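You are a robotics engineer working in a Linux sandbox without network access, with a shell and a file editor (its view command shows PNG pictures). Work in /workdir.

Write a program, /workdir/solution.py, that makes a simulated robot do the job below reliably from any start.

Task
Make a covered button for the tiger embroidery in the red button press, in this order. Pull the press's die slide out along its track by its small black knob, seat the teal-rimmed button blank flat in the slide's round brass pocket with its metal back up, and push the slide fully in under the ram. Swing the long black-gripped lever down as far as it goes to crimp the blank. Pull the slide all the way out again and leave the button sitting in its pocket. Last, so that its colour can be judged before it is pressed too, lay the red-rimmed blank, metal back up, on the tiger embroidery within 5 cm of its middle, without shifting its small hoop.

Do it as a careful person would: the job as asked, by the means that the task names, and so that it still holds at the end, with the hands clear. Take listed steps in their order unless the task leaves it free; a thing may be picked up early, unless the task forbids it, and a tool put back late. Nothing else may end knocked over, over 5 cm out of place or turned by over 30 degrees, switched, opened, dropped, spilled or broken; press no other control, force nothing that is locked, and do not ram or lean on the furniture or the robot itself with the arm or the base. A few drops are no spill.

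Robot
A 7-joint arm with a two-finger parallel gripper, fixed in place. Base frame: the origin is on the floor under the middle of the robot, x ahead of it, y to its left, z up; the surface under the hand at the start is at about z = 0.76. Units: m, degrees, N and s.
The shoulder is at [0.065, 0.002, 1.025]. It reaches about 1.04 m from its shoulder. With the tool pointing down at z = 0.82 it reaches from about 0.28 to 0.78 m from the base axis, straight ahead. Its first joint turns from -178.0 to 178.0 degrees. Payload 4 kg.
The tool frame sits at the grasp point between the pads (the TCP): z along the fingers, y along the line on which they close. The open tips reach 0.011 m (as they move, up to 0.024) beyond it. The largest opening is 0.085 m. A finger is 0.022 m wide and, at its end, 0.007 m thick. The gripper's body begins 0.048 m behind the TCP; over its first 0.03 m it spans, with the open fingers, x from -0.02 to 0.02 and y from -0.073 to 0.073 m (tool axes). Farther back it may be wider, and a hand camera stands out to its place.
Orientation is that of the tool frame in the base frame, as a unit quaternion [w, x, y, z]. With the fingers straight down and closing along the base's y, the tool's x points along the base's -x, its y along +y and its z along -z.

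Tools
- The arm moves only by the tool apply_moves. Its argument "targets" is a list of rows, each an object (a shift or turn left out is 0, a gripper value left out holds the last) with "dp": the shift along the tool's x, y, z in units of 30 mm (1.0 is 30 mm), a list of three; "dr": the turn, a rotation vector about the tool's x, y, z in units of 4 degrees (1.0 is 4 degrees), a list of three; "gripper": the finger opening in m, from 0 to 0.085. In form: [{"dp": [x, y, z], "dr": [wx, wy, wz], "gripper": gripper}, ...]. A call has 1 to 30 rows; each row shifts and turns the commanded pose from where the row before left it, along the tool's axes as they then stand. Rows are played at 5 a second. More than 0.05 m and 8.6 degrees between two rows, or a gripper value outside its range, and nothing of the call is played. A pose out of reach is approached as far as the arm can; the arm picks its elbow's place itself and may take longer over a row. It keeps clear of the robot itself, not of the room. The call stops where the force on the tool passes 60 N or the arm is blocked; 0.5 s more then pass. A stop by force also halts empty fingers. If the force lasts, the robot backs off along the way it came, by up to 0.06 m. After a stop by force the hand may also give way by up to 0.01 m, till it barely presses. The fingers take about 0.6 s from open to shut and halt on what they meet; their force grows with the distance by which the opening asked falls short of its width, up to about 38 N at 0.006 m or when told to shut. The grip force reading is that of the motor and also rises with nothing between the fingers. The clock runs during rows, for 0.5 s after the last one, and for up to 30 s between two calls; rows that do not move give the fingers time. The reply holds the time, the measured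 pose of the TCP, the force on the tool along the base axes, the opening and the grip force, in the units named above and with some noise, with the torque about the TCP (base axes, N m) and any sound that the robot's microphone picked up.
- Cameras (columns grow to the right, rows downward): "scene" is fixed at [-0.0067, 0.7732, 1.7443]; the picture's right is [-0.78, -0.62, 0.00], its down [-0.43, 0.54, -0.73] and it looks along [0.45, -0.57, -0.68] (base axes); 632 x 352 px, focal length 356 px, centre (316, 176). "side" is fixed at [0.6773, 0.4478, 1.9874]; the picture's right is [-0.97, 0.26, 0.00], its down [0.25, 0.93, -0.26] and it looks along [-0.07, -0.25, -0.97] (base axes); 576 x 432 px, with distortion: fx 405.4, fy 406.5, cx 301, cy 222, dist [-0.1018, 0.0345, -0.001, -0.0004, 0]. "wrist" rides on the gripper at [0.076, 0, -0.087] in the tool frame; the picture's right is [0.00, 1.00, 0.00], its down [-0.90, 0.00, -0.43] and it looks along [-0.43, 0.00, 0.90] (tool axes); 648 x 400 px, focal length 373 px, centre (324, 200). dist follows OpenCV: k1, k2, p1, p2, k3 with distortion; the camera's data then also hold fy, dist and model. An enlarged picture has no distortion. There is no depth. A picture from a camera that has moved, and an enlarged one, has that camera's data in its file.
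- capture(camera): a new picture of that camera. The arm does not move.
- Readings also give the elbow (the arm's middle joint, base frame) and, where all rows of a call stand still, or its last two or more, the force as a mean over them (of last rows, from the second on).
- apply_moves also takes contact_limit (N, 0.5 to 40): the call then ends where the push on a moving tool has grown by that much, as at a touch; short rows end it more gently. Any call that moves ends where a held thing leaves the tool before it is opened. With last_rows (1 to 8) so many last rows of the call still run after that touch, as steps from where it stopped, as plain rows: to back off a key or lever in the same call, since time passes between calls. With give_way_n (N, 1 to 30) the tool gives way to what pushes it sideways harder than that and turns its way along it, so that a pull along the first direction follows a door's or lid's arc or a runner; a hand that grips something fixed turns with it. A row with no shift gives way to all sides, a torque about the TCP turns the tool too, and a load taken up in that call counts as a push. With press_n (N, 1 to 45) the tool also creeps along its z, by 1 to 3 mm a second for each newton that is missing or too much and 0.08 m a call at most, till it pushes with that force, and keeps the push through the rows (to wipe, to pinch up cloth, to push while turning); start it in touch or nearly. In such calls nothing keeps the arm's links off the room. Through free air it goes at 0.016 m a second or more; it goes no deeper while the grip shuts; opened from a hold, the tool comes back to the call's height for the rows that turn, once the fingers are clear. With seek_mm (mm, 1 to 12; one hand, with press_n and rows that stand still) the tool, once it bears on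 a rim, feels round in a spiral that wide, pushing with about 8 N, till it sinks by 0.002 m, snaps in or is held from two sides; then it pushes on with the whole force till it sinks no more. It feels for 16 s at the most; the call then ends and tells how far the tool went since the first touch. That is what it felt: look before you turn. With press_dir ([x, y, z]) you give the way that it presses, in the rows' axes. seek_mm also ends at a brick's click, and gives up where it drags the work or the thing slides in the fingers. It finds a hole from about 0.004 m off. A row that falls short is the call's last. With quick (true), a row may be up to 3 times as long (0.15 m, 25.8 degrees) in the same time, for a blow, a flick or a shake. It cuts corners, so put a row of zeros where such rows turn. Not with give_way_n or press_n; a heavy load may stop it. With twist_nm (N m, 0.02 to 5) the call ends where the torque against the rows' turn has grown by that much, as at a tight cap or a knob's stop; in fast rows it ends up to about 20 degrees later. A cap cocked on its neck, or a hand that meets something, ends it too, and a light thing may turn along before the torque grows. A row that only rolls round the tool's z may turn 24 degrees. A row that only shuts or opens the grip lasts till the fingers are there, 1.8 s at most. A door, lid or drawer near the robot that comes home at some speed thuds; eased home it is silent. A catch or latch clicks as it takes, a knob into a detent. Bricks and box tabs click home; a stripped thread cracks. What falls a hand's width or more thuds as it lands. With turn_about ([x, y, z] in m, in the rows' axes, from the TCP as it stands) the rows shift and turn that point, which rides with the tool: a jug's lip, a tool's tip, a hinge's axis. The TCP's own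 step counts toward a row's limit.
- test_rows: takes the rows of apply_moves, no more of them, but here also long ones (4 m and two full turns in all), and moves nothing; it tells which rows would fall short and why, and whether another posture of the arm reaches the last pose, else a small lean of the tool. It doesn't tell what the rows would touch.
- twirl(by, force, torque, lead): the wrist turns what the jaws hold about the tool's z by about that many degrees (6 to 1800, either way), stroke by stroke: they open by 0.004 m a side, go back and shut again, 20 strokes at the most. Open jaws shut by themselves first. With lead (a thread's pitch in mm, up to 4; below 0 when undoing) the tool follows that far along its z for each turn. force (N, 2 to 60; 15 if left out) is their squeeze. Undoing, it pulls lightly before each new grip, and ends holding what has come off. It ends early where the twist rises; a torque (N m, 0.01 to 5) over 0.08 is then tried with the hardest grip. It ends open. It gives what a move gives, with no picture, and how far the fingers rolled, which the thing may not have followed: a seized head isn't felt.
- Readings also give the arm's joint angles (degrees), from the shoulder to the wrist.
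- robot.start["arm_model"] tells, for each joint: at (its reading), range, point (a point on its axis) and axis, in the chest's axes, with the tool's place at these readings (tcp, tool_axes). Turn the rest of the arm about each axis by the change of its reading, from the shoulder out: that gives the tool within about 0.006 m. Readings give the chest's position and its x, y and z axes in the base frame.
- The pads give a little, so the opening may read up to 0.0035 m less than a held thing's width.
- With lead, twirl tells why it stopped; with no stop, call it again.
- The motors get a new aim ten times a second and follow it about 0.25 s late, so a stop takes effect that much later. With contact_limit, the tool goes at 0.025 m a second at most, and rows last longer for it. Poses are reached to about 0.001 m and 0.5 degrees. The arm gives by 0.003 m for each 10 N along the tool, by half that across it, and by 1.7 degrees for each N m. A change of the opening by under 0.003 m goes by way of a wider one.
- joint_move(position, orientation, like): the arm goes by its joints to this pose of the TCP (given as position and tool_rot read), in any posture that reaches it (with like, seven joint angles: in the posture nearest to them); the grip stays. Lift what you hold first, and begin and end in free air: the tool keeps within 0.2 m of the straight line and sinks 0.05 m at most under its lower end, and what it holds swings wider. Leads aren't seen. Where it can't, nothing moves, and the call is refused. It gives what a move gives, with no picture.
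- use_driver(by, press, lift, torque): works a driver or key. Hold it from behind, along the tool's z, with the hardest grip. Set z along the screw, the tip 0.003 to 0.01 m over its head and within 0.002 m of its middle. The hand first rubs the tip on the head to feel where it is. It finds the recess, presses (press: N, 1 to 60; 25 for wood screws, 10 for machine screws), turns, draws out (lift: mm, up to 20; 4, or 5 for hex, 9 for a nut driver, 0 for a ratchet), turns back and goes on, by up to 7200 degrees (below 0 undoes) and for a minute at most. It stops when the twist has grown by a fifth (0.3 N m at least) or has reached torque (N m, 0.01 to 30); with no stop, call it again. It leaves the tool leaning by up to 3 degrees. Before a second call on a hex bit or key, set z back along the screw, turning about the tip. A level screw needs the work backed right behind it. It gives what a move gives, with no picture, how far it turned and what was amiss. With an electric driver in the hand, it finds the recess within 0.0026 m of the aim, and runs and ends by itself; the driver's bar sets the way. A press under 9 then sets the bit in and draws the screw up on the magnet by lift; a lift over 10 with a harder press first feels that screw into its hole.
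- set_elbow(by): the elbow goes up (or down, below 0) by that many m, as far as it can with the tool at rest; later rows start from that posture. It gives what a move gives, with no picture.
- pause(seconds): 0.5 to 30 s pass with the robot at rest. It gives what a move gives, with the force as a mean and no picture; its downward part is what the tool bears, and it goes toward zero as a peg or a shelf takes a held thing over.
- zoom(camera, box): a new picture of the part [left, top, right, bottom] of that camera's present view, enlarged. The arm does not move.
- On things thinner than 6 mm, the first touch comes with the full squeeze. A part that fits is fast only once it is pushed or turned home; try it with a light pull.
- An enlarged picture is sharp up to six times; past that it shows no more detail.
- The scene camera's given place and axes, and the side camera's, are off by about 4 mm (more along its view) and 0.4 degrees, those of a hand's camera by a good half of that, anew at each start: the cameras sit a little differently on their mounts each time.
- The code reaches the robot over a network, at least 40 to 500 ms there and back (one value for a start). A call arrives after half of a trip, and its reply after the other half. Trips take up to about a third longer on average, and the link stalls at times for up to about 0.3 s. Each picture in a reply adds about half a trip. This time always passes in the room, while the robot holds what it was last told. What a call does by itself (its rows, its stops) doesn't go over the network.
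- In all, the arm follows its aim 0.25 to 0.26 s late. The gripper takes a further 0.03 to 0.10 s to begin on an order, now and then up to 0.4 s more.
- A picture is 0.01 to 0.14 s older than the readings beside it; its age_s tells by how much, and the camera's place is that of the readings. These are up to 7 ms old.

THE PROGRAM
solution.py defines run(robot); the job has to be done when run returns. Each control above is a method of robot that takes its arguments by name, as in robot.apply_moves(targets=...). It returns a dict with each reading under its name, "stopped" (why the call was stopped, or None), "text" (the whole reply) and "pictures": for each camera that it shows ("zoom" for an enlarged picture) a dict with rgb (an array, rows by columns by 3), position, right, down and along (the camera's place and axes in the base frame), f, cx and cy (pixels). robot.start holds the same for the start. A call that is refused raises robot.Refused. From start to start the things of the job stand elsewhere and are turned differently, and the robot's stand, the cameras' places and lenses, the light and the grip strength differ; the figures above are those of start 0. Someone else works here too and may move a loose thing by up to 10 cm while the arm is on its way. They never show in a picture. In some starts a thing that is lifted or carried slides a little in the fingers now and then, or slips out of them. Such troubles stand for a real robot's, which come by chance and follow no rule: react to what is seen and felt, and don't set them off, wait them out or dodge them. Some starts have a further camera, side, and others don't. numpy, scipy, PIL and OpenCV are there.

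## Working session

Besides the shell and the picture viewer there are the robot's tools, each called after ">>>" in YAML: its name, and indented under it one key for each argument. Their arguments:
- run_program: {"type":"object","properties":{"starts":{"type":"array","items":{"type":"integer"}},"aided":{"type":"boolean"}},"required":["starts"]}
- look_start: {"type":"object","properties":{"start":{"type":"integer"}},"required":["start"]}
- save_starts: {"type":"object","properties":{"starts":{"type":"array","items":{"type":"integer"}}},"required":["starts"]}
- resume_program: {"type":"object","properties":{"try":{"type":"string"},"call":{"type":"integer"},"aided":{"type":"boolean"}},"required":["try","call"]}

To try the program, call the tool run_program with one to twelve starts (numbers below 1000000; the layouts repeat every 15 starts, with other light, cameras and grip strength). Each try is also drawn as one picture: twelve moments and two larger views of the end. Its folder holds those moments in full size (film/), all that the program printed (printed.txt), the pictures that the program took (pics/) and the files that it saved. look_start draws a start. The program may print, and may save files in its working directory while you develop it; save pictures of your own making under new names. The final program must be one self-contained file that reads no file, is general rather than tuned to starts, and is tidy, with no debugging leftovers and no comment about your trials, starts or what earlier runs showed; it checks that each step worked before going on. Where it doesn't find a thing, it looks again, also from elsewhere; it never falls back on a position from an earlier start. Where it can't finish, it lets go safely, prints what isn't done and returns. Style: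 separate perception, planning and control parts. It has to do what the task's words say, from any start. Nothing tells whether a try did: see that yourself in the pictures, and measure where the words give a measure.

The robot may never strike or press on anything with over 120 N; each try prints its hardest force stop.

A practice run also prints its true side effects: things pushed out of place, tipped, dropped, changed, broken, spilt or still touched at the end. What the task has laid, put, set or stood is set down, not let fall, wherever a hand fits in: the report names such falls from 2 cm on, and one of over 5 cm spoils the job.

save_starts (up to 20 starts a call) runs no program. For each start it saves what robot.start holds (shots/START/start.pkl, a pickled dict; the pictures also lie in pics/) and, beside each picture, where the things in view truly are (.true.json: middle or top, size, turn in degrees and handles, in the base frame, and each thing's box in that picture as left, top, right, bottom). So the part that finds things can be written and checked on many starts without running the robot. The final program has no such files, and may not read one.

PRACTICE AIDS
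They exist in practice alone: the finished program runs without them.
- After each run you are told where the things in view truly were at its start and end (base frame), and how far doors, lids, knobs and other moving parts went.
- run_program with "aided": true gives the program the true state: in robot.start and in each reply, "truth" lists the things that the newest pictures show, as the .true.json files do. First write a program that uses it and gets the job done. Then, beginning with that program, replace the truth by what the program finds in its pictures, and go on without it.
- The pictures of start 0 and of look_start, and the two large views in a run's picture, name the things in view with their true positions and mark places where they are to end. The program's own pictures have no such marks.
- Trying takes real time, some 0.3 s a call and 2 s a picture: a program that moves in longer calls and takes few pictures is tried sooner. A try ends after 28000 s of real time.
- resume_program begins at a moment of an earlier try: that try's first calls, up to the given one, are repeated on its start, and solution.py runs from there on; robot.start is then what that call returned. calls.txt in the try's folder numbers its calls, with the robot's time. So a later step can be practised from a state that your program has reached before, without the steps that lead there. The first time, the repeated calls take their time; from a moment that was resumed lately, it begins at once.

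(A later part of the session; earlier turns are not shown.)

```bash
cd /workdir && ls && ls runs && cat build.py && cat src/a_head.py src/b_shapes.py src/c_see.py
```

```text
build.py
dev
mont.py
pics
runs
shots
solution.py
src
start0
summ.py
002_start0
003_start0
004_start0
005_start0
006_start0
007_start0
008_start0
009_start3
009_start5
010_start16
010_start17
010_start18
010_start21
010_start22
010_start23
010_start24
010_start25
010_start26
010_start27
010_start29
010_start4
011_start0
012_start0
013_start0
014_start31
014_start32
014_start33
014_start34
014_start35
014_start36
import sys,glob
s=''.join(open(f).read() for f in sorted(glob.glob('/workdir/src/[a-z]_*.py')))
for f in sys.argv[1:]: s+=open('/workdir/dev/'+f+'.py').read()
open('/workdir/solution.py','w').write(s); compile(s,'solution.py','exec'); print(len(s.splitlines()),'lines')
"""Make a covered button in the button press, then lay a second blank on the tiger embroidery.

Parts: geometry and the shapes of the things, perception (pictures in, places out),
planning (places in, poses and postures out), control (the robot's calls), and the job.
Lengths are in metres, angles in degrees, and places in the base frame unless said otherwise.
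"""
from collections import namedtuple

import cv2
import numpy as np
from scipy import ndimage
from scipy.optimize import least_squares
from scipy.spatial.transform import Rotation

# ======================================================================================
# Geometry
# ======================================================================================

UP = np.array([0.0, 0.0, 1.0])
Pose = namedtuple("Pose", "p R")


class JobError(Exception):
    """A step could not be done."""


def turn(axis, degrees):
    return Rotation.from_euler(axis, degrees, degrees=True).as_matrix()


def turn_between(first, second):
    """The rotation vector, in degrees and in the first frame's axes, that leads to the second."""
    return Rotation.from_matrix(first.T @ second).as_rotvec(degrees=True)


def wrap(degrees):
    return (degrees + 180.0) % 360.0 - 180.0


def azimuth(p):
    return float(np.degrees(np.arctan2(p[1], p[0])))


def level(degrees):
    """The horizontal unit vector with this azimuth."""
    return turn("z", degrees)[:, 0]


def tool_axes(heading, tilt):
    """Fingers down, leaning by tilt towards heading and closing across it; the camera trails behind."""
    return turn("z", heading) @ turn("y", -tilt) @ np.diag([-1.0, 1.0, -1.0])


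def heading_of(R):
    return wrap(azimuth(R[:, 1]) - 90.0)


def shifted(pose, by):
    return Pose(pose.p + by, pose.R)


def at_height(pose, z):
    return Pose(np.array([pose.p[0], pose.p[1], z]), pose.R)


def subdivide(start, poses, step, turn_step):
    """The poses along straight lines from start through the given ones, in limited steps."""
    out = []
    for goal in poses:
        spin = turn_between(start.R, goal.R)
        count = max(1, int(np.ceil(max(np.linalg.norm(goal.p - start.p) / step,
                                       np.linalg.norm(spin) / turn_step) - 1e-9)))
        for part in np.arange(1, count + 1) / count:
            out.append(Pose(start.p + part * (goal.p - start.p),
                            start.R @ Rotation.from_rotvec(part * spin, degrees=True).as_matrix()))
        start = goal
    return out


def grid(centre, half, step):
    """A level square of points; its rows follow x and its columns y."""
    ticks = np.arange(-round(half / step), round(half / step) + 1) * step
    return centre + np.stack([*np.meshgrid(ticks, ticks, indexing="ij"), np.zeros((len(ticks),) * 2)], -1)


def apart(first, second):
    """The horizontal distance between two places."""
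    return float(np.linalg.norm((first - second)[:2]))


# ======================================================================================
# The shapes of the things
# ======================================================================================

TABLE_Z = 0.76

BLANK_RADIUS = 0.01435
BACK_RADIUS = 0.01033       # the blank's metal back
BACK_HEIGHT = 0.009
HOOP_RADIUS = 0.052
HOOP_HEIGHT = 0.012

# The press, in its own frame.
BOLTS = np.array([[x, y, 0.0155] for x in (-0.120, 0.0692) for y in (-0.045, 0.045)])
SLIDE_FRONT, SLIDE_BACK, SLIDE_TOP = -0.0522, 0.027, 0.023
SLIDE_TRAVEL = 0.080
KNOB = np.array([-0.040, 0.0, 0.038])
KNOB_WIDTH = 0.016
POCKET_FLOOR, POCKET_RIM = 0.025, 0.031
LEVER_PIVOT = np.array([0.022, -0.034, 0.125])
LEVER_REST = -2.7           # its lean from upright, towards the front
LEVER_GRIP = 0.168          # from the pivot to where it is held
LEVER_WIDTH = 0.0235
LEVER_TOP = 0.31

# The hand, in the tool frame.
FINGER_CORNER = np.array([0.011, 0.0, 0.0233])      # the fingertips' trailing corner round a blank
CAMERA_PLACE = np.array([0.076, 0.0, -0.087])
CAMERA_PITCH = 25.5


class Press(namedtuple("Press", "origin heading")):
    """The press's frame: the origin is on the table under the ram, and x runs in along the track."""

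    def at(self, local):
        return self.origin + np.asarray(local) @ turn("z", self.heading).T

    def pocket(self, travel):
        """The middle of the pocket's floor, with the slide this far out."""
        return self.at([-travel, 0.0, POCKET_FLOOR])


class Blank(namedtuple("Blank", "back normal")):
    """A blank, by the middle of its metal back and the way that faces."""

    @property
    def foot(self):
        return self.back - BACK_HEIGHT * self.normal

    @property
    def tilt(self):
        return float(np.degrees(np.arccos(np.clip(self.normal[2], -1.0, 1.0))))

    def held_by(self, tool):
        """The same blank in a tool's frame."""
        return Blank(tool.R.T @ (self.back - tool.p), tool.R.T @ self.normal)

    def carried_to(self, tool):
        """The inverse of held_by."""
        return Blank(tool.p + tool.R @ self.back, tool.R @ self.normal)


# ======================================================================================
# Perception
# ======================================================================================

MOUNT_SPREAD = np.array([0.002, 0.002, 0.003, 0.25, 0.25, 0.25])


class Camera(namedtuple("Camera", "position axes f centre")):
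    """A pinhole camera; the columns of axes are its right, down and along."""

    def depth(self, points):
        return (points - self.position) @ self.axes[:, 2]

    def project(self, points):
        local = (points - self.position) @ self.axes
        return self.centre + self.f * local[..., :2] / np.maximum(local[..., 2:], 1e-6)

    def hit(self, pixels, point, normal=UP):
        """Where the rays of pixels meet a plane."""
        flat = (pixels - self.centre) / self.f
        rays = np.concatenate([flat, np.ones_like(flat[..., :1])], -1) @ self.axes.T
        return self.position + rays * ((point - self.position) @ normal / (rays @ normal))[..., None]

    def remounted(self, mount):
        """The camera shifted by mount[:3] and turned by mount[3:], in its own axes."""
        return self._replace(position=self.position + self.axes @ mount[:3],
                             axes=self.axes @ Rotation.from_rotvec(mount[3:], degrees=True).as_matrix())


class View:
    """A picture with its camera. Tints are log ratios of colours, which light and shade hardly change."""

    def __init__(self, picture, mount):
        axes = Rotation.from_matrix(np.array([picture["right"], picture["down"], picture["along"]]).T)
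        self.stated = Camera(np.array(picture["position"]), axes.as_matrix(), picture["f"],
                             np.array([picture["cx"], picture["cy"]]) - 0.5)
        self.camera = self.stated.remounted(mount)
        self.rgb = picture["rgb"].astype(np.float32)
        self.size = np.array(self.rgb.shape[1::-1])
        self.light = np.log(self.rgb.mean(2) + 8.0)
        r, g, b = np.moveaxis(np.log(self.rgb + 8.0), 2, 0)
        self.tint = {"teal": g - r, "yellow": g - b, "brown": r - b, "red": r - g - np.maximum(g - b, 0.0)}

    def shows(self, points):
        pixels = self.camera.project(points)
        return ((pixels >= 0) & (pixels <= self.size - 1)).all(-1)

    def sample(self, image, points):
        """An image of this view, read where a table of points appears."""
        return read(image, self.camera.project(points))

    def plane(self, z, step):
        """A grid on a level plane that spans about what the picture shows."""
        middle = self.camera.hit(self.size / 2, z * UP)
        return grid(middle, 0.55 * self.size[0] * self.camera.depth(middle) / self.camera.f, step)


def read(image, pixels):
    u, v = np.moveaxis(np.clip(pixels, -1e4, 1e4).astype(np.float32), -1, 0)
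    return cv2.remap(image, u, v, cv2.INTER_LINEAR, borderMode=cv2.BORDER_REPLICATE)


def mean_over(mask):
    return (mask / mask.sum()).astype(np.float32)


def ring_excess(image, step, ring, other, sectors):
    """By how much a ring round each pixel exceeds another ring, sector by sector, the least first."""
    x, y, _ = np.moveaxis(grid(np.zeros(3), np.max([ring, other]), step), 2, 0)
    radius, sector = np.hypot(x, y), np.floor(np.arctan2(y, x) / (2 * np.pi) * sectors) % sectors
    excess = []
    for number in range(sectors):
        first, second = (mean_over((sector == number) & (radius >= low) & (radius <= high))
                         for low, high in (ring, other))
        excess.append(cv2.filter2D(image, -1, first - second))
    return np.sort(excess, 0)


def peaks(scores, points, least):
    """The points at the local maxima above a score, the best first."""
    top = (scores == ndimage.maximum_filter(scores, 15)) & (scores > least)
    return list(points[top][np.argsort(-scores[top])])


def plate_pattern(heading, step):
    """Weights that favour a red plate with rails and a slide on it, and nothing red around."""
    points = grid(np.zeros(3), 0.16, step) @ turn("z", heading)
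    x, y = points[..., 0], np.abs(points[..., 1])
    plate = (x > -0.135) & (x < 0.030) & (y < 0.055)
    rails = plate & (x > -0.127) & (np.abs(y - 0.031) < 0.0035)
    slide = plate & (x > SLIDE_FRONT) & (y < 0.0275)
    border = (x > -0.150) & (x < 0.030) & (y < 0.070) & ~plate
    return mean_over(plate & ~rails & ~slide) - (mean_over(rails) + mean_over(slide) + mean_over(border)) / 3


def match_press(view, near, reach, headings, step):
    """The press whose plate fits the picture best, or None if none fits."""
    points = grid(np.array([near[0], near[1], TABLE_Z + BOLTS[0, 2]]), reach + 0.16, step)
    red = np.clip(2 * view.sample(view.tint["red"], points) - 0.2, 0, 1) * view.shows(points)
    best, press = 0.5, None
    for heading in headings:
        pattern = plate_pattern(heading, step)
        scores = cv2.matchTemplate(red.astype(np.float32), pattern, cv2.TM_CCORR)
        row, column = np.add(np.unravel_index(scores.argmax(), scores.shape), len(pattern) // 2)
        if scores.max() > best:
            best, press = scores.max(), Press(np.array([*points[row, column, :2], TABLE_Z]), float(heading))
    return press


def spot_press(view):
    """The press, roughly, in a picture from high up; or None."""
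    red = cv2.morphologyEx((view.tint["red"] > 0.35).astype(np.uint8), cv2.MORPH_CLOSE, np.ones((5, 5)))
    count, _, stats, middles = cv2.connectedComponentsWithStats(red)
    if count < 2:
        return None
    near = view.camera.hit(middles[1 + stats[1:, cv2.CC_STAT_AREA].argmax()], TABLE_Z * UP)
    return match_press(view, near, 0.14, np.arange(-180, 180, 3), 0.003)


def find_bolts(view, press, reach):
    """(camera, bolt's number, pixel) for each bolt head that shows within reach of its place."""
    step = 0.0005
    radius = np.linalg.norm(grid(np.zeros(3), 0.007, step), axis=2)
    head, collar = radius < 0.003, (radius > 0.005) & (radius < 0.007)
    found = []
    for number, bolt in enumerate(press.at(BOLTS)):
        points = grid(bolt, 0.007 + reach, step)
        red = np.maximum(view.sample(view.tint["red"], points), 0)
        scores = cv2.matchTemplate(red, mean_over(collar) - mean_over(head), cv2.TM_CCORR)
        row, column = np.unravel_index(scores.argmax(), scores.shape)
        window = np.s_[row:row + len(radius), column:column + len(radius)]
        red, points = red[window], points[window]
        plate, metal = np.median(red[collar]), np.median(red[head])
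        if (view.shows(points).all() and plate - metal > 0.3
                and np.percentile(red[collar], 25) > (plate + metal) / 2):
            weights = np.clip(((plate - red) / (plate - metal) - 0.3) / 0.4, 0, 1) * (radius < 0.0053)
            found.append((view.stated, number, view.camera.project(np.tensordot(mean_over(weights), points))))
    return found


def fit_press(press, sightings):
    """The press, and the error of the camera's mount, that explain all sightings of the bolts."""
    def unpack(x):
        return Press(x[:3], x[3]), x[4:] * MOUNT_SPREAD

    def misfit(x):
        guess, mount = unpack(x)
        bolts = guess.at(BOLTS)
        errors = [(camera.remounted(mount).project(bolts[number]) - pixel) / 0.4
                  for camera, number, pixel in sightings]
        return np.concatenate([*errors, x[4:], [(x[2] - TABLE_Z) / 0.0003]])

    return unpack(least_squares(misfit, np.r_[press.origin, press.heading, np.zeros(6)], loss="soft_l1",
                                f_scale=2.0, x_scale=[0.001] * 3 + [1.0] * 7).x)


def slide_travel(view, press):
    """How far the slide is out, from its ends against the red plate; None if they don't show."""
    x, lanes = np.arange(-0.145, 0.04, 0.0002), np.r_[-21:-14, 15:22] / 1000.0
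    points = press.at(np.stack(np.broadcast_arrays(x[:, None], lanes, SLIDE_TOP), -1))
    red = np.median(np.clip(view.sample(view.tint["red"], points), 0.1, 0.6), 1)
    rise = 30 * ndimage.gaussian_filter1d(red, 6, order=1) * view.shows(points).all(1)
    travels = np.arange(-0.005, SLIDE_TRAVEL + 0.005, 0.0001)
    front, back = -np.interp(SLIDE_FRONT - travels, x, rise), np.interp(SLIDE_BACK - travels, x, rise)
    rough = travels[(front + back).argmax()]
    edge = (back if rough > SLIDE_TRAVEL / 2 else front) * (np.abs(travels - rough) < 0.005)
    return float(travels[edge.argmax()]) if edge.max() > 0.3 else None


def spot_hoop(view):
    """The middle of the small hoop's cloth, from its wooden ring; or None."""
    step, ring = 0.002, HOOP_RADIUS + np.array([-0.002, 0.002])
    points = view.plane(TABLE_Z + HOOP_HEIGHT, step)
    brown = view.sample(view.tint["brown"], points)
    inner, outer = (ring_excess(brown, step, ring, ring + gap, 12)[2:6].mean(0) for gap in (-0.007, 0.008))
    found = peaks(np.minimum(inner, outer) * view.shows(points), points, 0.08)
    return found[0] if found else None


def spot_blanks(view, colour):
    """Places on the table that may hold a blank of this colour: small dark rings, the likeliest first."""
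    step, rim, around, inside = 0.0015, (0.011, 0.014), (0.017, 0.021), (0.003, 0.008)
    points = view.plane(TABLE_Z + BACK_HEIGHT, step)
    dark = -view.sample(view.light, points)
    ring = np.minimum(ring_excess(dark, step, rim, around, 8)[:4].mean(0),
                      2 * ring_excess(dark, step, rim, inside, 8)[:4].mean(0))
    tinted = ring_excess(view.sample(view.tint[colour], points), step, rim, around, 8)[:6].mean(0)
    return peaks(np.minimum(ring, 5 * tinted) * view.shows(points), points, 0.15)


def back_outlines(view, colour, size):
    """The outlines of the metal backs, about size pixels in radius, that a rim of this colour encloses."""
    tint, bright = (cv2.GaussianBlur(image, (0, 0), size / 30) for image in (view.tint[colour], view.rgb.max(2)))
    rims = ((tint > 0.3) | (bright < 24)).astype(np.uint8)
    contours, tree = cv2.findContours(rims, cv2.RETR_CCOMP, cv2.CHAIN_APPROX_NONE)
    metal = view.rgb[..., 0 if colour == "teal" else 1]
    steps = np.linspace(-1, 1, 41) * max(2.5, 0.08 * size)
    for contour, links in zip(contours, tree[0] if contours else []):
        if links[3] < 0 or len(contour) < 20:
            continue
        middle, lengths, _ = cv2.fitEllipse(contour)
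        points = contour[np.linspace(0, len(contour), 60, endpoint=False).astype(int), 0].astype(float)
        outward = (points - middle) / np.linalg.norm(points - middle, axis=1, keepdims=True)
        if (0.7 < max(lengths) / (2 * size) < 1.4 and cv2.contourArea(contour) > 0.7 * np.prod(lengths)
                and np.mean(read(tint, (middle + 1.15 * (points - middle))[None]) > 0.3) > 0.3):
            profiles = read(metal, points[:, None] + steps[:, None] * outward[:, None])
            inner, outer = profiles[:, :4].mean(1, keepdims=True), profiles[:, -4:].mean(1, keepdims=True)
            share = np.clip((profiles - outer) / np.maximum(inner - outer, 1.0), 0, 1).mean(1)
            yield points + (steps[0] + share * np.ptp(steps))[:, None] * outward


def fit_back(camera, outline, near):
    """The blank whose back has this outline, or None if no circle of that size has."""
    def unpack(x):
        return Blank(x[:3], Rotation.from_rotvec([*x[3:], 0.0], degrees=True).apply(UP))

    def misfit(x):
        blank = unpack(x)
        radii = np.linalg.norm(camera.hit(outline, *blank) - blank.back, axis=1)
        return np.r_[(radii - BACK_RADIUS) / 0.0002, x[3:] / 10.0]

    fit = least_squares(misfit, np.r_[camera.hit(outline.mean(0), near), 0.0, 0.0],
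                        x_scale=[0.001] * 3 + [1.0] * 2, loss="soft_l1")
    return unpack(fit.x) if np.median(np.abs(fit.fun)) < 1.5 else None


def find_blank(view, colour, near):
    """The blank of this colour, metal back up, that is nearest to a place; or None."""
    size = view.camera.f * BACK_RADIUS / view.camera.depth(near)
    blanks = [fit_back(view.camera, outline, near) for outline in back_outlines(view, colour, size)]
    return min(filter(None, blanks), key=lambda blank: np.linalg.norm(blank.back - near), default=None)


def at_level(view, blank, z):
    """The blank moved along its line of sight to a known height of its back."""
    return blank._replace(back=view.camera.hit(view.camera.project(blank.back), z * UP))


def table_tints(view, place):
    """The table's colour around a thing."""
    points = grid(place, 0.04, 0.004)
    return {name: np.median(view.sample(view.tint[name], points)) for name in ("teal", "yellow")}


def bare_table(view, tints):
    """The mask of a picture's smooth parts that have the table's colour."""
    stain = np.hypot(*(cv2.GaussianBlur(view.tint[name], (0, 0), 1.0) - tint for name, tint in tints.items()))
    edges = ndimage.gaussian_gradient_magnitude(view.light, 1.0)
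    return ((stain < 0.13) & (edges < 0.04) & (view.light > np.log(50.0))).astype(np.float32)


class FreeSpace:
    """Tells which points are in free air: those behind which some picture shows the bare table."""

    def __init__(self, views, blank):
        tints = table_tints(views[0], blank.foot)
        self.masks = [(view, bare_table(view, tints)) for view in views]

    def holds(self, points):
        return np.any([(view.sample(mask, points[None])[0] > 0.5) & view.shows(points)
                       for view, mask in self.masks], 0)
```

```bash
cd /workdir && cat src/d_kin.py src/e_route.py src/f_poses.py
```

```text
# ======================================================================================
# Planning
# ======================================================================================

AMPLE_ROOM = 12.0           # to the joints' ends
CROSSING_HEIGHT = 0.17      # of the tool over the table: above the clutter
Route = namedtuple("Route", "cost posture way")


class Kinematics:
    """The arm's joints: where a posture puts the tool, and which postures can follow a path."""

    def __init__(self, start):
        model = start["arm_model"]
        chest, axes = np.array(start["chest position"]), np.array(start["chest axes"]).T
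        self.zero = np.array(model["at"], float)
        self.low, self.high = np.array(model["range"], float).T
        self.points = np.array(model["point"]) @ axes.T + chest
        self.axes = np.array(model["axis"]) @ axes.T
        self.axes /= np.linalg.norm(self.axes, axis=1, keepdims=True)
        self.crosses = [np.cross(np.eye(3), axis) for axis in self.axes]
        self.tool = Pose(axes @ model["tcp"] + chest,
                         Rotation.from_matrix(axes @ np.array(model["tool_axes"]).T).as_matrix())
        self.upright, points, _ = self.forward(np.zeros(7))
        self.shoulder = np.array([*points[0][:2], points[1][2]])
        self.upper_arm, self.forearm, self.hand = np.diff([*points[[1, 3, 5], 2], self.upright.p[2]])

    def forward(self, joints):
        """The tool's pose, and a point and the axis of every joint."""
        R, shift, points, axes = np.eye(3), np.zeros(3), [], []
        for point, axis, cross, angle in zip(self.points, self.axes, self.crosses,
                                             np.radians(joints - self.zero)):
            points.append(R @ point + shift)
            axes.append(R @ axis)
            R = R @ (np.eye(3) + np.sin(angle) * cross + (1 - np.cos(angle)) * cross @ cross)
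            shift = points[-1] - R @ point
        return Pose(R @ self.tool.p + shift, R @ self.tool.R), np.array(points), np.array(axes)

    def solve(self, pose, joints):
        """The posture for a pose that needs the least motion from the given one, or None."""
        for _ in range(20):
            now, points, axes = self.forward(joints)
            error = np.r_[pose.p - now.p, 0.3 * Rotation.from_matrix(pose.R @ now.R.T).as_rotvec()]
            if np.linalg.norm(error) < 5e-4:
                return joints
            jacobian = np.vstack([np.cross(axes, now.p - points).T, 0.3 * axes.T])
            change = np.degrees(jacobian.T @ np.linalg.solve(jacobian @ jacobian.T + 1e-4 * np.eye(6), error))
            joints = joints + change * min(1.0, 15.0 / np.abs(change).max())
        return None

    def postures(self, pose):
        """Postures for a pose, with the elbow swung more or less to either side."""
        reach = pose.p - self.hand * pose.R[:, 2] - self.shoulder
        length = np.linalg.norm(reach)
        along = (self.upper_arm ** 2 - self.forearm ** 2 + length ** 2) / (2 * length)
        if not abs(along) < self.upper_arm:
            return
        line = reach / length
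        side = np.cross(UP, line) / np.linalg.norm(np.cross(UP, line))
        for swing in np.radians(np.arange(-60, 61, 10)):
            upper = along * line + np.sqrt(self.upper_arm ** 2 - along ** 2) * (
                np.cos(swing) * np.cross(line, side) + np.sin(swing) * side)
            q1 = azimuth(upper)
            q2 = np.degrees(np.arccos(np.clip(upper[2] / self.upper_arm, -1, 1)))
            R = turn("z", q1) @ turn("y", q2)
            lower = R.T @ (reach - upper) / self.forearm
            q3, q4 = -azimuth(lower), np.degrees(np.arccos(np.clip(lower[2], -1, 1)))
            R = (R @ turn("z", -q3) @ turn("y", q4)).T @ pose.R @ self.upright.R.T
            q5, q6 = -azimuth(R[:, 2]), np.degrees(np.arccos(np.clip(R[2, 2], -1, 1)))
            q7 = -azimuth([-R[2, 0], R[2, 1]])
            joints = self.solve(pose, np.array([q1, q2, q3, q4, q5, q6, q7]))
            if joints is not None and self.room(joints) > 0:
                yield joints

    def room(self, joints):
        """Degrees left to the joints' ends, to a straight wrist and to an elbow below the shoulder."""
        return min((joints - self.low).min(), (self.high - joints).min(), joints[5], 95.0 - abs(joints[1]))

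    def follow(self, joints, path):
        """The least room on the way along a path (below 0 where it fails), and the last posture."""
        least = np.inf
        for pose in subdivide(self.forward(joints)[0], path, 0.05, 10.0):
            joints = self.solve(pose, joints)
            if joints is None or self.room(joints) < 0:
                return -1.0, None
            least = min(least, self.room(joints))
        return least, joints


def safe_height(press, p):
    """The least height for the tool to cross at a place; over the lever if that may be near."""
    near_lever = press is None or apart(p, press.at(LEVER_PIVOT * [1, 0, 1])) < 0.11
    return TABLE_Z + (LEVER_TOP + 0.08 if near_lever else CROSSING_HEIGHT)


def crossings(start, goal, press):
    """Ways from one pose to another at a safe height: turning the short way, and the long way."""
    parts = np.linspace(0.0, 1.0, 9)
    places = start.p + parts[:, None] * (goal.p - start.p)
    radii = np.hypot(places[:, 0], places[:, 1])
    places[:, :2] *= np.maximum(1.0, 0.95 * np.interp(parts, [0, 1], radii[[0, -1]]) / (radii + 1e-6))[:, None]
    height = max(safe_height(press, place) for place in places)
    places[:, 2] = np.interp(parts, [0, 1], np.maximum(places[[0, -1], 2], height))
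    short = wrap(heading_of(goal.R) - heading_of(start.R))
    lean = turn_between(start.R, turn("z", -short) @ goal.R)
    for spin in (short, short - np.copysign(360.0, short)):
        yield [Pose(place, turn("z", part * spin) @ start.R
                    @ Rotation.from_rotvec(part * lean, degrees=True).as_matrix())
               for part, place in zip(parts, places)] + [goal]


def best_crossing(kinematics, joints, legs, press):
    """(room, way): the better way from a posture to the first of some legs, judged with all of them.

    A leg is a list of poses that are followed in straight lines; a crossing leads to each leg.
    """
    best = (-1.0, None)
    for way in crossings(kinematics.forward(joints)[0], legs[0][0], press):
        room, last = kinematics.follow(joints, way + legs[0][1:])
        if room > 0 and legs[1:]:
            room = min(room, best_crossing(kinematics, last, legs[1:], press)[0])
        if room > best[0]:
            best = (room, way)
        if room >= AMPLE_ROOM:
            break
    return best


def staging_pose(pose):
    """A place high up and near the robot, where the arm is free to change its posture."""
    return Pose(0.45 * level(azimuth(pose.p)) + (TABLE_Z + 0.34) * UP, tool_axes(heading_of(pose.R), 0.0))


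def routes(kinematics, joints, legs, press):
    """The routes to the first leg: a direct one, and if that is tight, those with a change of posture."""
    def tightness(room):
        return 2.0 * max(0.0, 1.0 - room / AMPLE_ROOM)

    room, way = best_crossing(kinematics, joints, legs, press)
    if way:
        yield Route(tightness(room), None, way)
    if room < AMPLE_ROOM / 2 and all(any(True for _ in kinematics.postures(leg[-1])) for leg in legs):
        for posture in kinematics.postures(staging_pose(legs[0][0])):
            room, way = best_crossing(kinematics, posture, legs, press)
            if way:
                effort = np.abs(posture - joints).max() / 1000.0 + abs(posture[2]) / 500.0
                yield Route(1.0 + effort + tightness(room), posture, way)


def choose_route(kinematics, joints, options, press):
    """(route, legs) for the cheapest of the options, which are pairs of a cost and legs; or None."""
    best, best_cost = None, np.inf
    for cost, legs in sorted(options, key=lambda option: option[0]):
        if cost >= best_cost:
            break
        for route in routes(kinematics, joints, legs, press):
            if cost + route.cost < best_cost:
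                best, best_cost = (route, legs), cost + route.cost
    return best


def in_order(legs):
    """Options for single legs, of which the earlier are liked better."""
    return [(0.2 * number, [leg]) for number, leg in enumerate(legs)]


def look_pose(target, heading, tilt, distance):
    """The tool's pose that has the target in the middle of the hand's picture."""
    R = tool_axes(heading, tilt)
    return Pose(target - distance * R @ turn("y", -CAMERA_PITCH)[:, 2] - R @ CAMERA_PLACE, R)


def views_from_above(target, distance):
    """Poses that look at a place from above, or as nearly so as the arm may manage; the best first."""
    return [look_pose(target, azimuth(target) + spin, tilt, distance)
            for tilt, spins in ((-CAMERA_PITCH, (180, 130, -130)), (-10, (180, 90, -90)), (15, (40, -40)))
            for spin in spins]


def survey_poses(first_side):
    """Poses that show the whole table: from high up, and then piece by piece from nearer."""
    for bearing in (60, 20, -20, -60, -100):
        yield look_pose(0.56 * level(first_side * bearing) + TABLE_Z * UP, first_side * bearing + 180, -33.5, 0.68)
    for radius, tilt, sweep in ((0.36, -CAMERA_PITCH, first_side), (0.70, -45.0, -first_side)):
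        for bearing in sweep * np.arange(-105, 106, 30):
            yield look_pose(radius * level(bearing) + TABLE_Z * UP, bearing + 180, tilt, 0.48)


def press_views(press):
    """Three lists of poses to choose from: over the press's front, from its side, and from low down."""
    side = 1 if wrap(press.heading - azimuth(press.origin)) > 0 else -1
    return [[look_pose(press.at([-0.025, 0.0, 0.02]), press.heading + side * spin, tilt, distance)
             for spin, tilt in choices]
            for distance, choices in ((0.30, ((40, 15), (35, 25), (30, 32), (-40, 15), (-30, 32))),
                                      (0.27, ((0, 36), (10, 36), (-10, 36))),
                                      (0.31, ((0, 8), (0, 14), (0, 20), (0, 26), (15, 20))))]


def slide_views(press):
    """Poses that show the slide at any travel."""
    return [look_pose(press.at([-0.055, 0.0, SLIDE_TOP]), press.heading + spin, tilt, 0.25)
            for tilt in (10, 18, 26) for spin in (0, 10, -10)]


def before_press(press, R):
    """The pose from which the hand goes down to the slide."""
    return Pose(press.at([-0.16, 0.0, 0.18]), R)


def knob_pose(press, travel):
    R = tool_axes(press.heading, 30.0)
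    return Pose(press.at(KNOB - [travel, 0.0, 0.0]) - 0.017 * R[:, 2], R)


def lever_pose(press, angle):
    """The hold on the lever's grip, swung by an angle. The hand turns little, so the grip rolls in it."""
    R = tool_axes(press.heading, 55.0 + angle / 9.0)
    grip = press.at(LEVER_PIVOT + LEVER_GRIP * turn("y", -(angle + LEVER_REST))[:, 2])
    return Pose(grip - 0.008 * R[:, 2], R)


def lever_angle(press, tool):
    """The lever's angle, from the pose of the tool that holds it."""
    arm = (tool.p + 0.008 * tool.R[:, 2] - press.at(LEVER_PIVOT)) @ turn("z", press.heading)
    return float(np.degrees(np.arctan2(-arm[0], arm[2]))) - LEVER_REST


def backed_off(pose, distance):
    return shifted(pose, -distance * pose.R[:, 2])


def grasp_pose(foot, heading, tilt):
    """The fingertips round a blank, just clear of what it lies on."""
    R = tool_axes(heading, tilt)
    return Pose(foot + 0.0008 * UP - 0.0065 * level(heading) - R @ FINGER_CORNER, R)


def laying_pose(held, foot, heading):
    """The tool's pose that lays a held blank flat at a place."""
    tilt = np.degrees(np.arctan2(-held.normal[0], -held.normal[2]))
    R = tool_axes(heading, np.clip(tilt, 5.0, 35.0))
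    return Pose(foot - R @ held.foot, R)


def hand_points():
    """Points on the outside of the half-open hand and its camera, in the tool frame."""
    boxes = [((-0.013, 0.013), (0.021, 0.030), (0.020, 0.005)),
             ((-0.013, 0.013), (0.021, 0.040), (0.005, -0.015)),
             ((-0.020, 0.020), (0.021, 0.060), (-0.020, -0.045)),
             ((-0.035, 0.035), (0.030, 0.075), (-0.050, -0.090)),
             ((0.050, 0.100), (0.010, 0.050), (-0.070, -0.090))]
    half = np.vstack([np.stack(np.meshgrid(*(np.linspace(*span, 3) for span in box)), -1).reshape(-1, 3)
                      for box in boxes])
    return np.vstack([half, half * [1, -1, 1]])


def crowding(free_space, pose):
    """How much of the hand may meet something at a pose; its low parts count most."""
    points = pose.p + hand_points() @ pose.R.T
    return float(np.sum(~free_space.holds(points) * np.interp(points[:, 2] - TABLE_Z, [0.02, 0.10], [1.0, 0.15])))


def least_tilt(kinematics, foot, heading):
    """The least lean of the hand with which the arm can lay a blank at a place."""
    for tilt in (15.0, 20.0, 25.0):
        above = shifted(grasp_pose(foot, heading, tilt), 0.12 * UP)
        if any(kinematics.room(posture) >= AMPLE_ROOM for posture in kinematics.postures(above)):
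            return tilt
    return 30.0


def grasp_options(free_space, blank, tilt, tool, onward):
    """Options to pick a blank up and go on with it; those with room and little turning cost least."""
    for heading in range(-180, 180, 10):
        grasp = grasp_pose(blank.foot, heading, tilt)
        hover = shifted(grasp, 0.045 * UP)
        yield (crowding(free_space, grasp) + 0.003 * abs(wrap(heading - heading_of(tool.R))),
               [[hover, grasp, hover], onward(blank.held_by(grasp))])


def pocket_leg(press, held):
    laying = laying_pose(held, press.pocket(SLIDE_TRAVEL), press.heading)
    return [before_press(press, laying.R), shifted(laying, 0.042 * UP), laying]


def hoop_leg(hoop, held, spin):
    laying = laying_pose(held, hoop, azimuth(hoop) + spin)
    return [shifted(laying, 0.12 * UP - 0.03 * level(azimuth(hoop) + spin)), laying]
```

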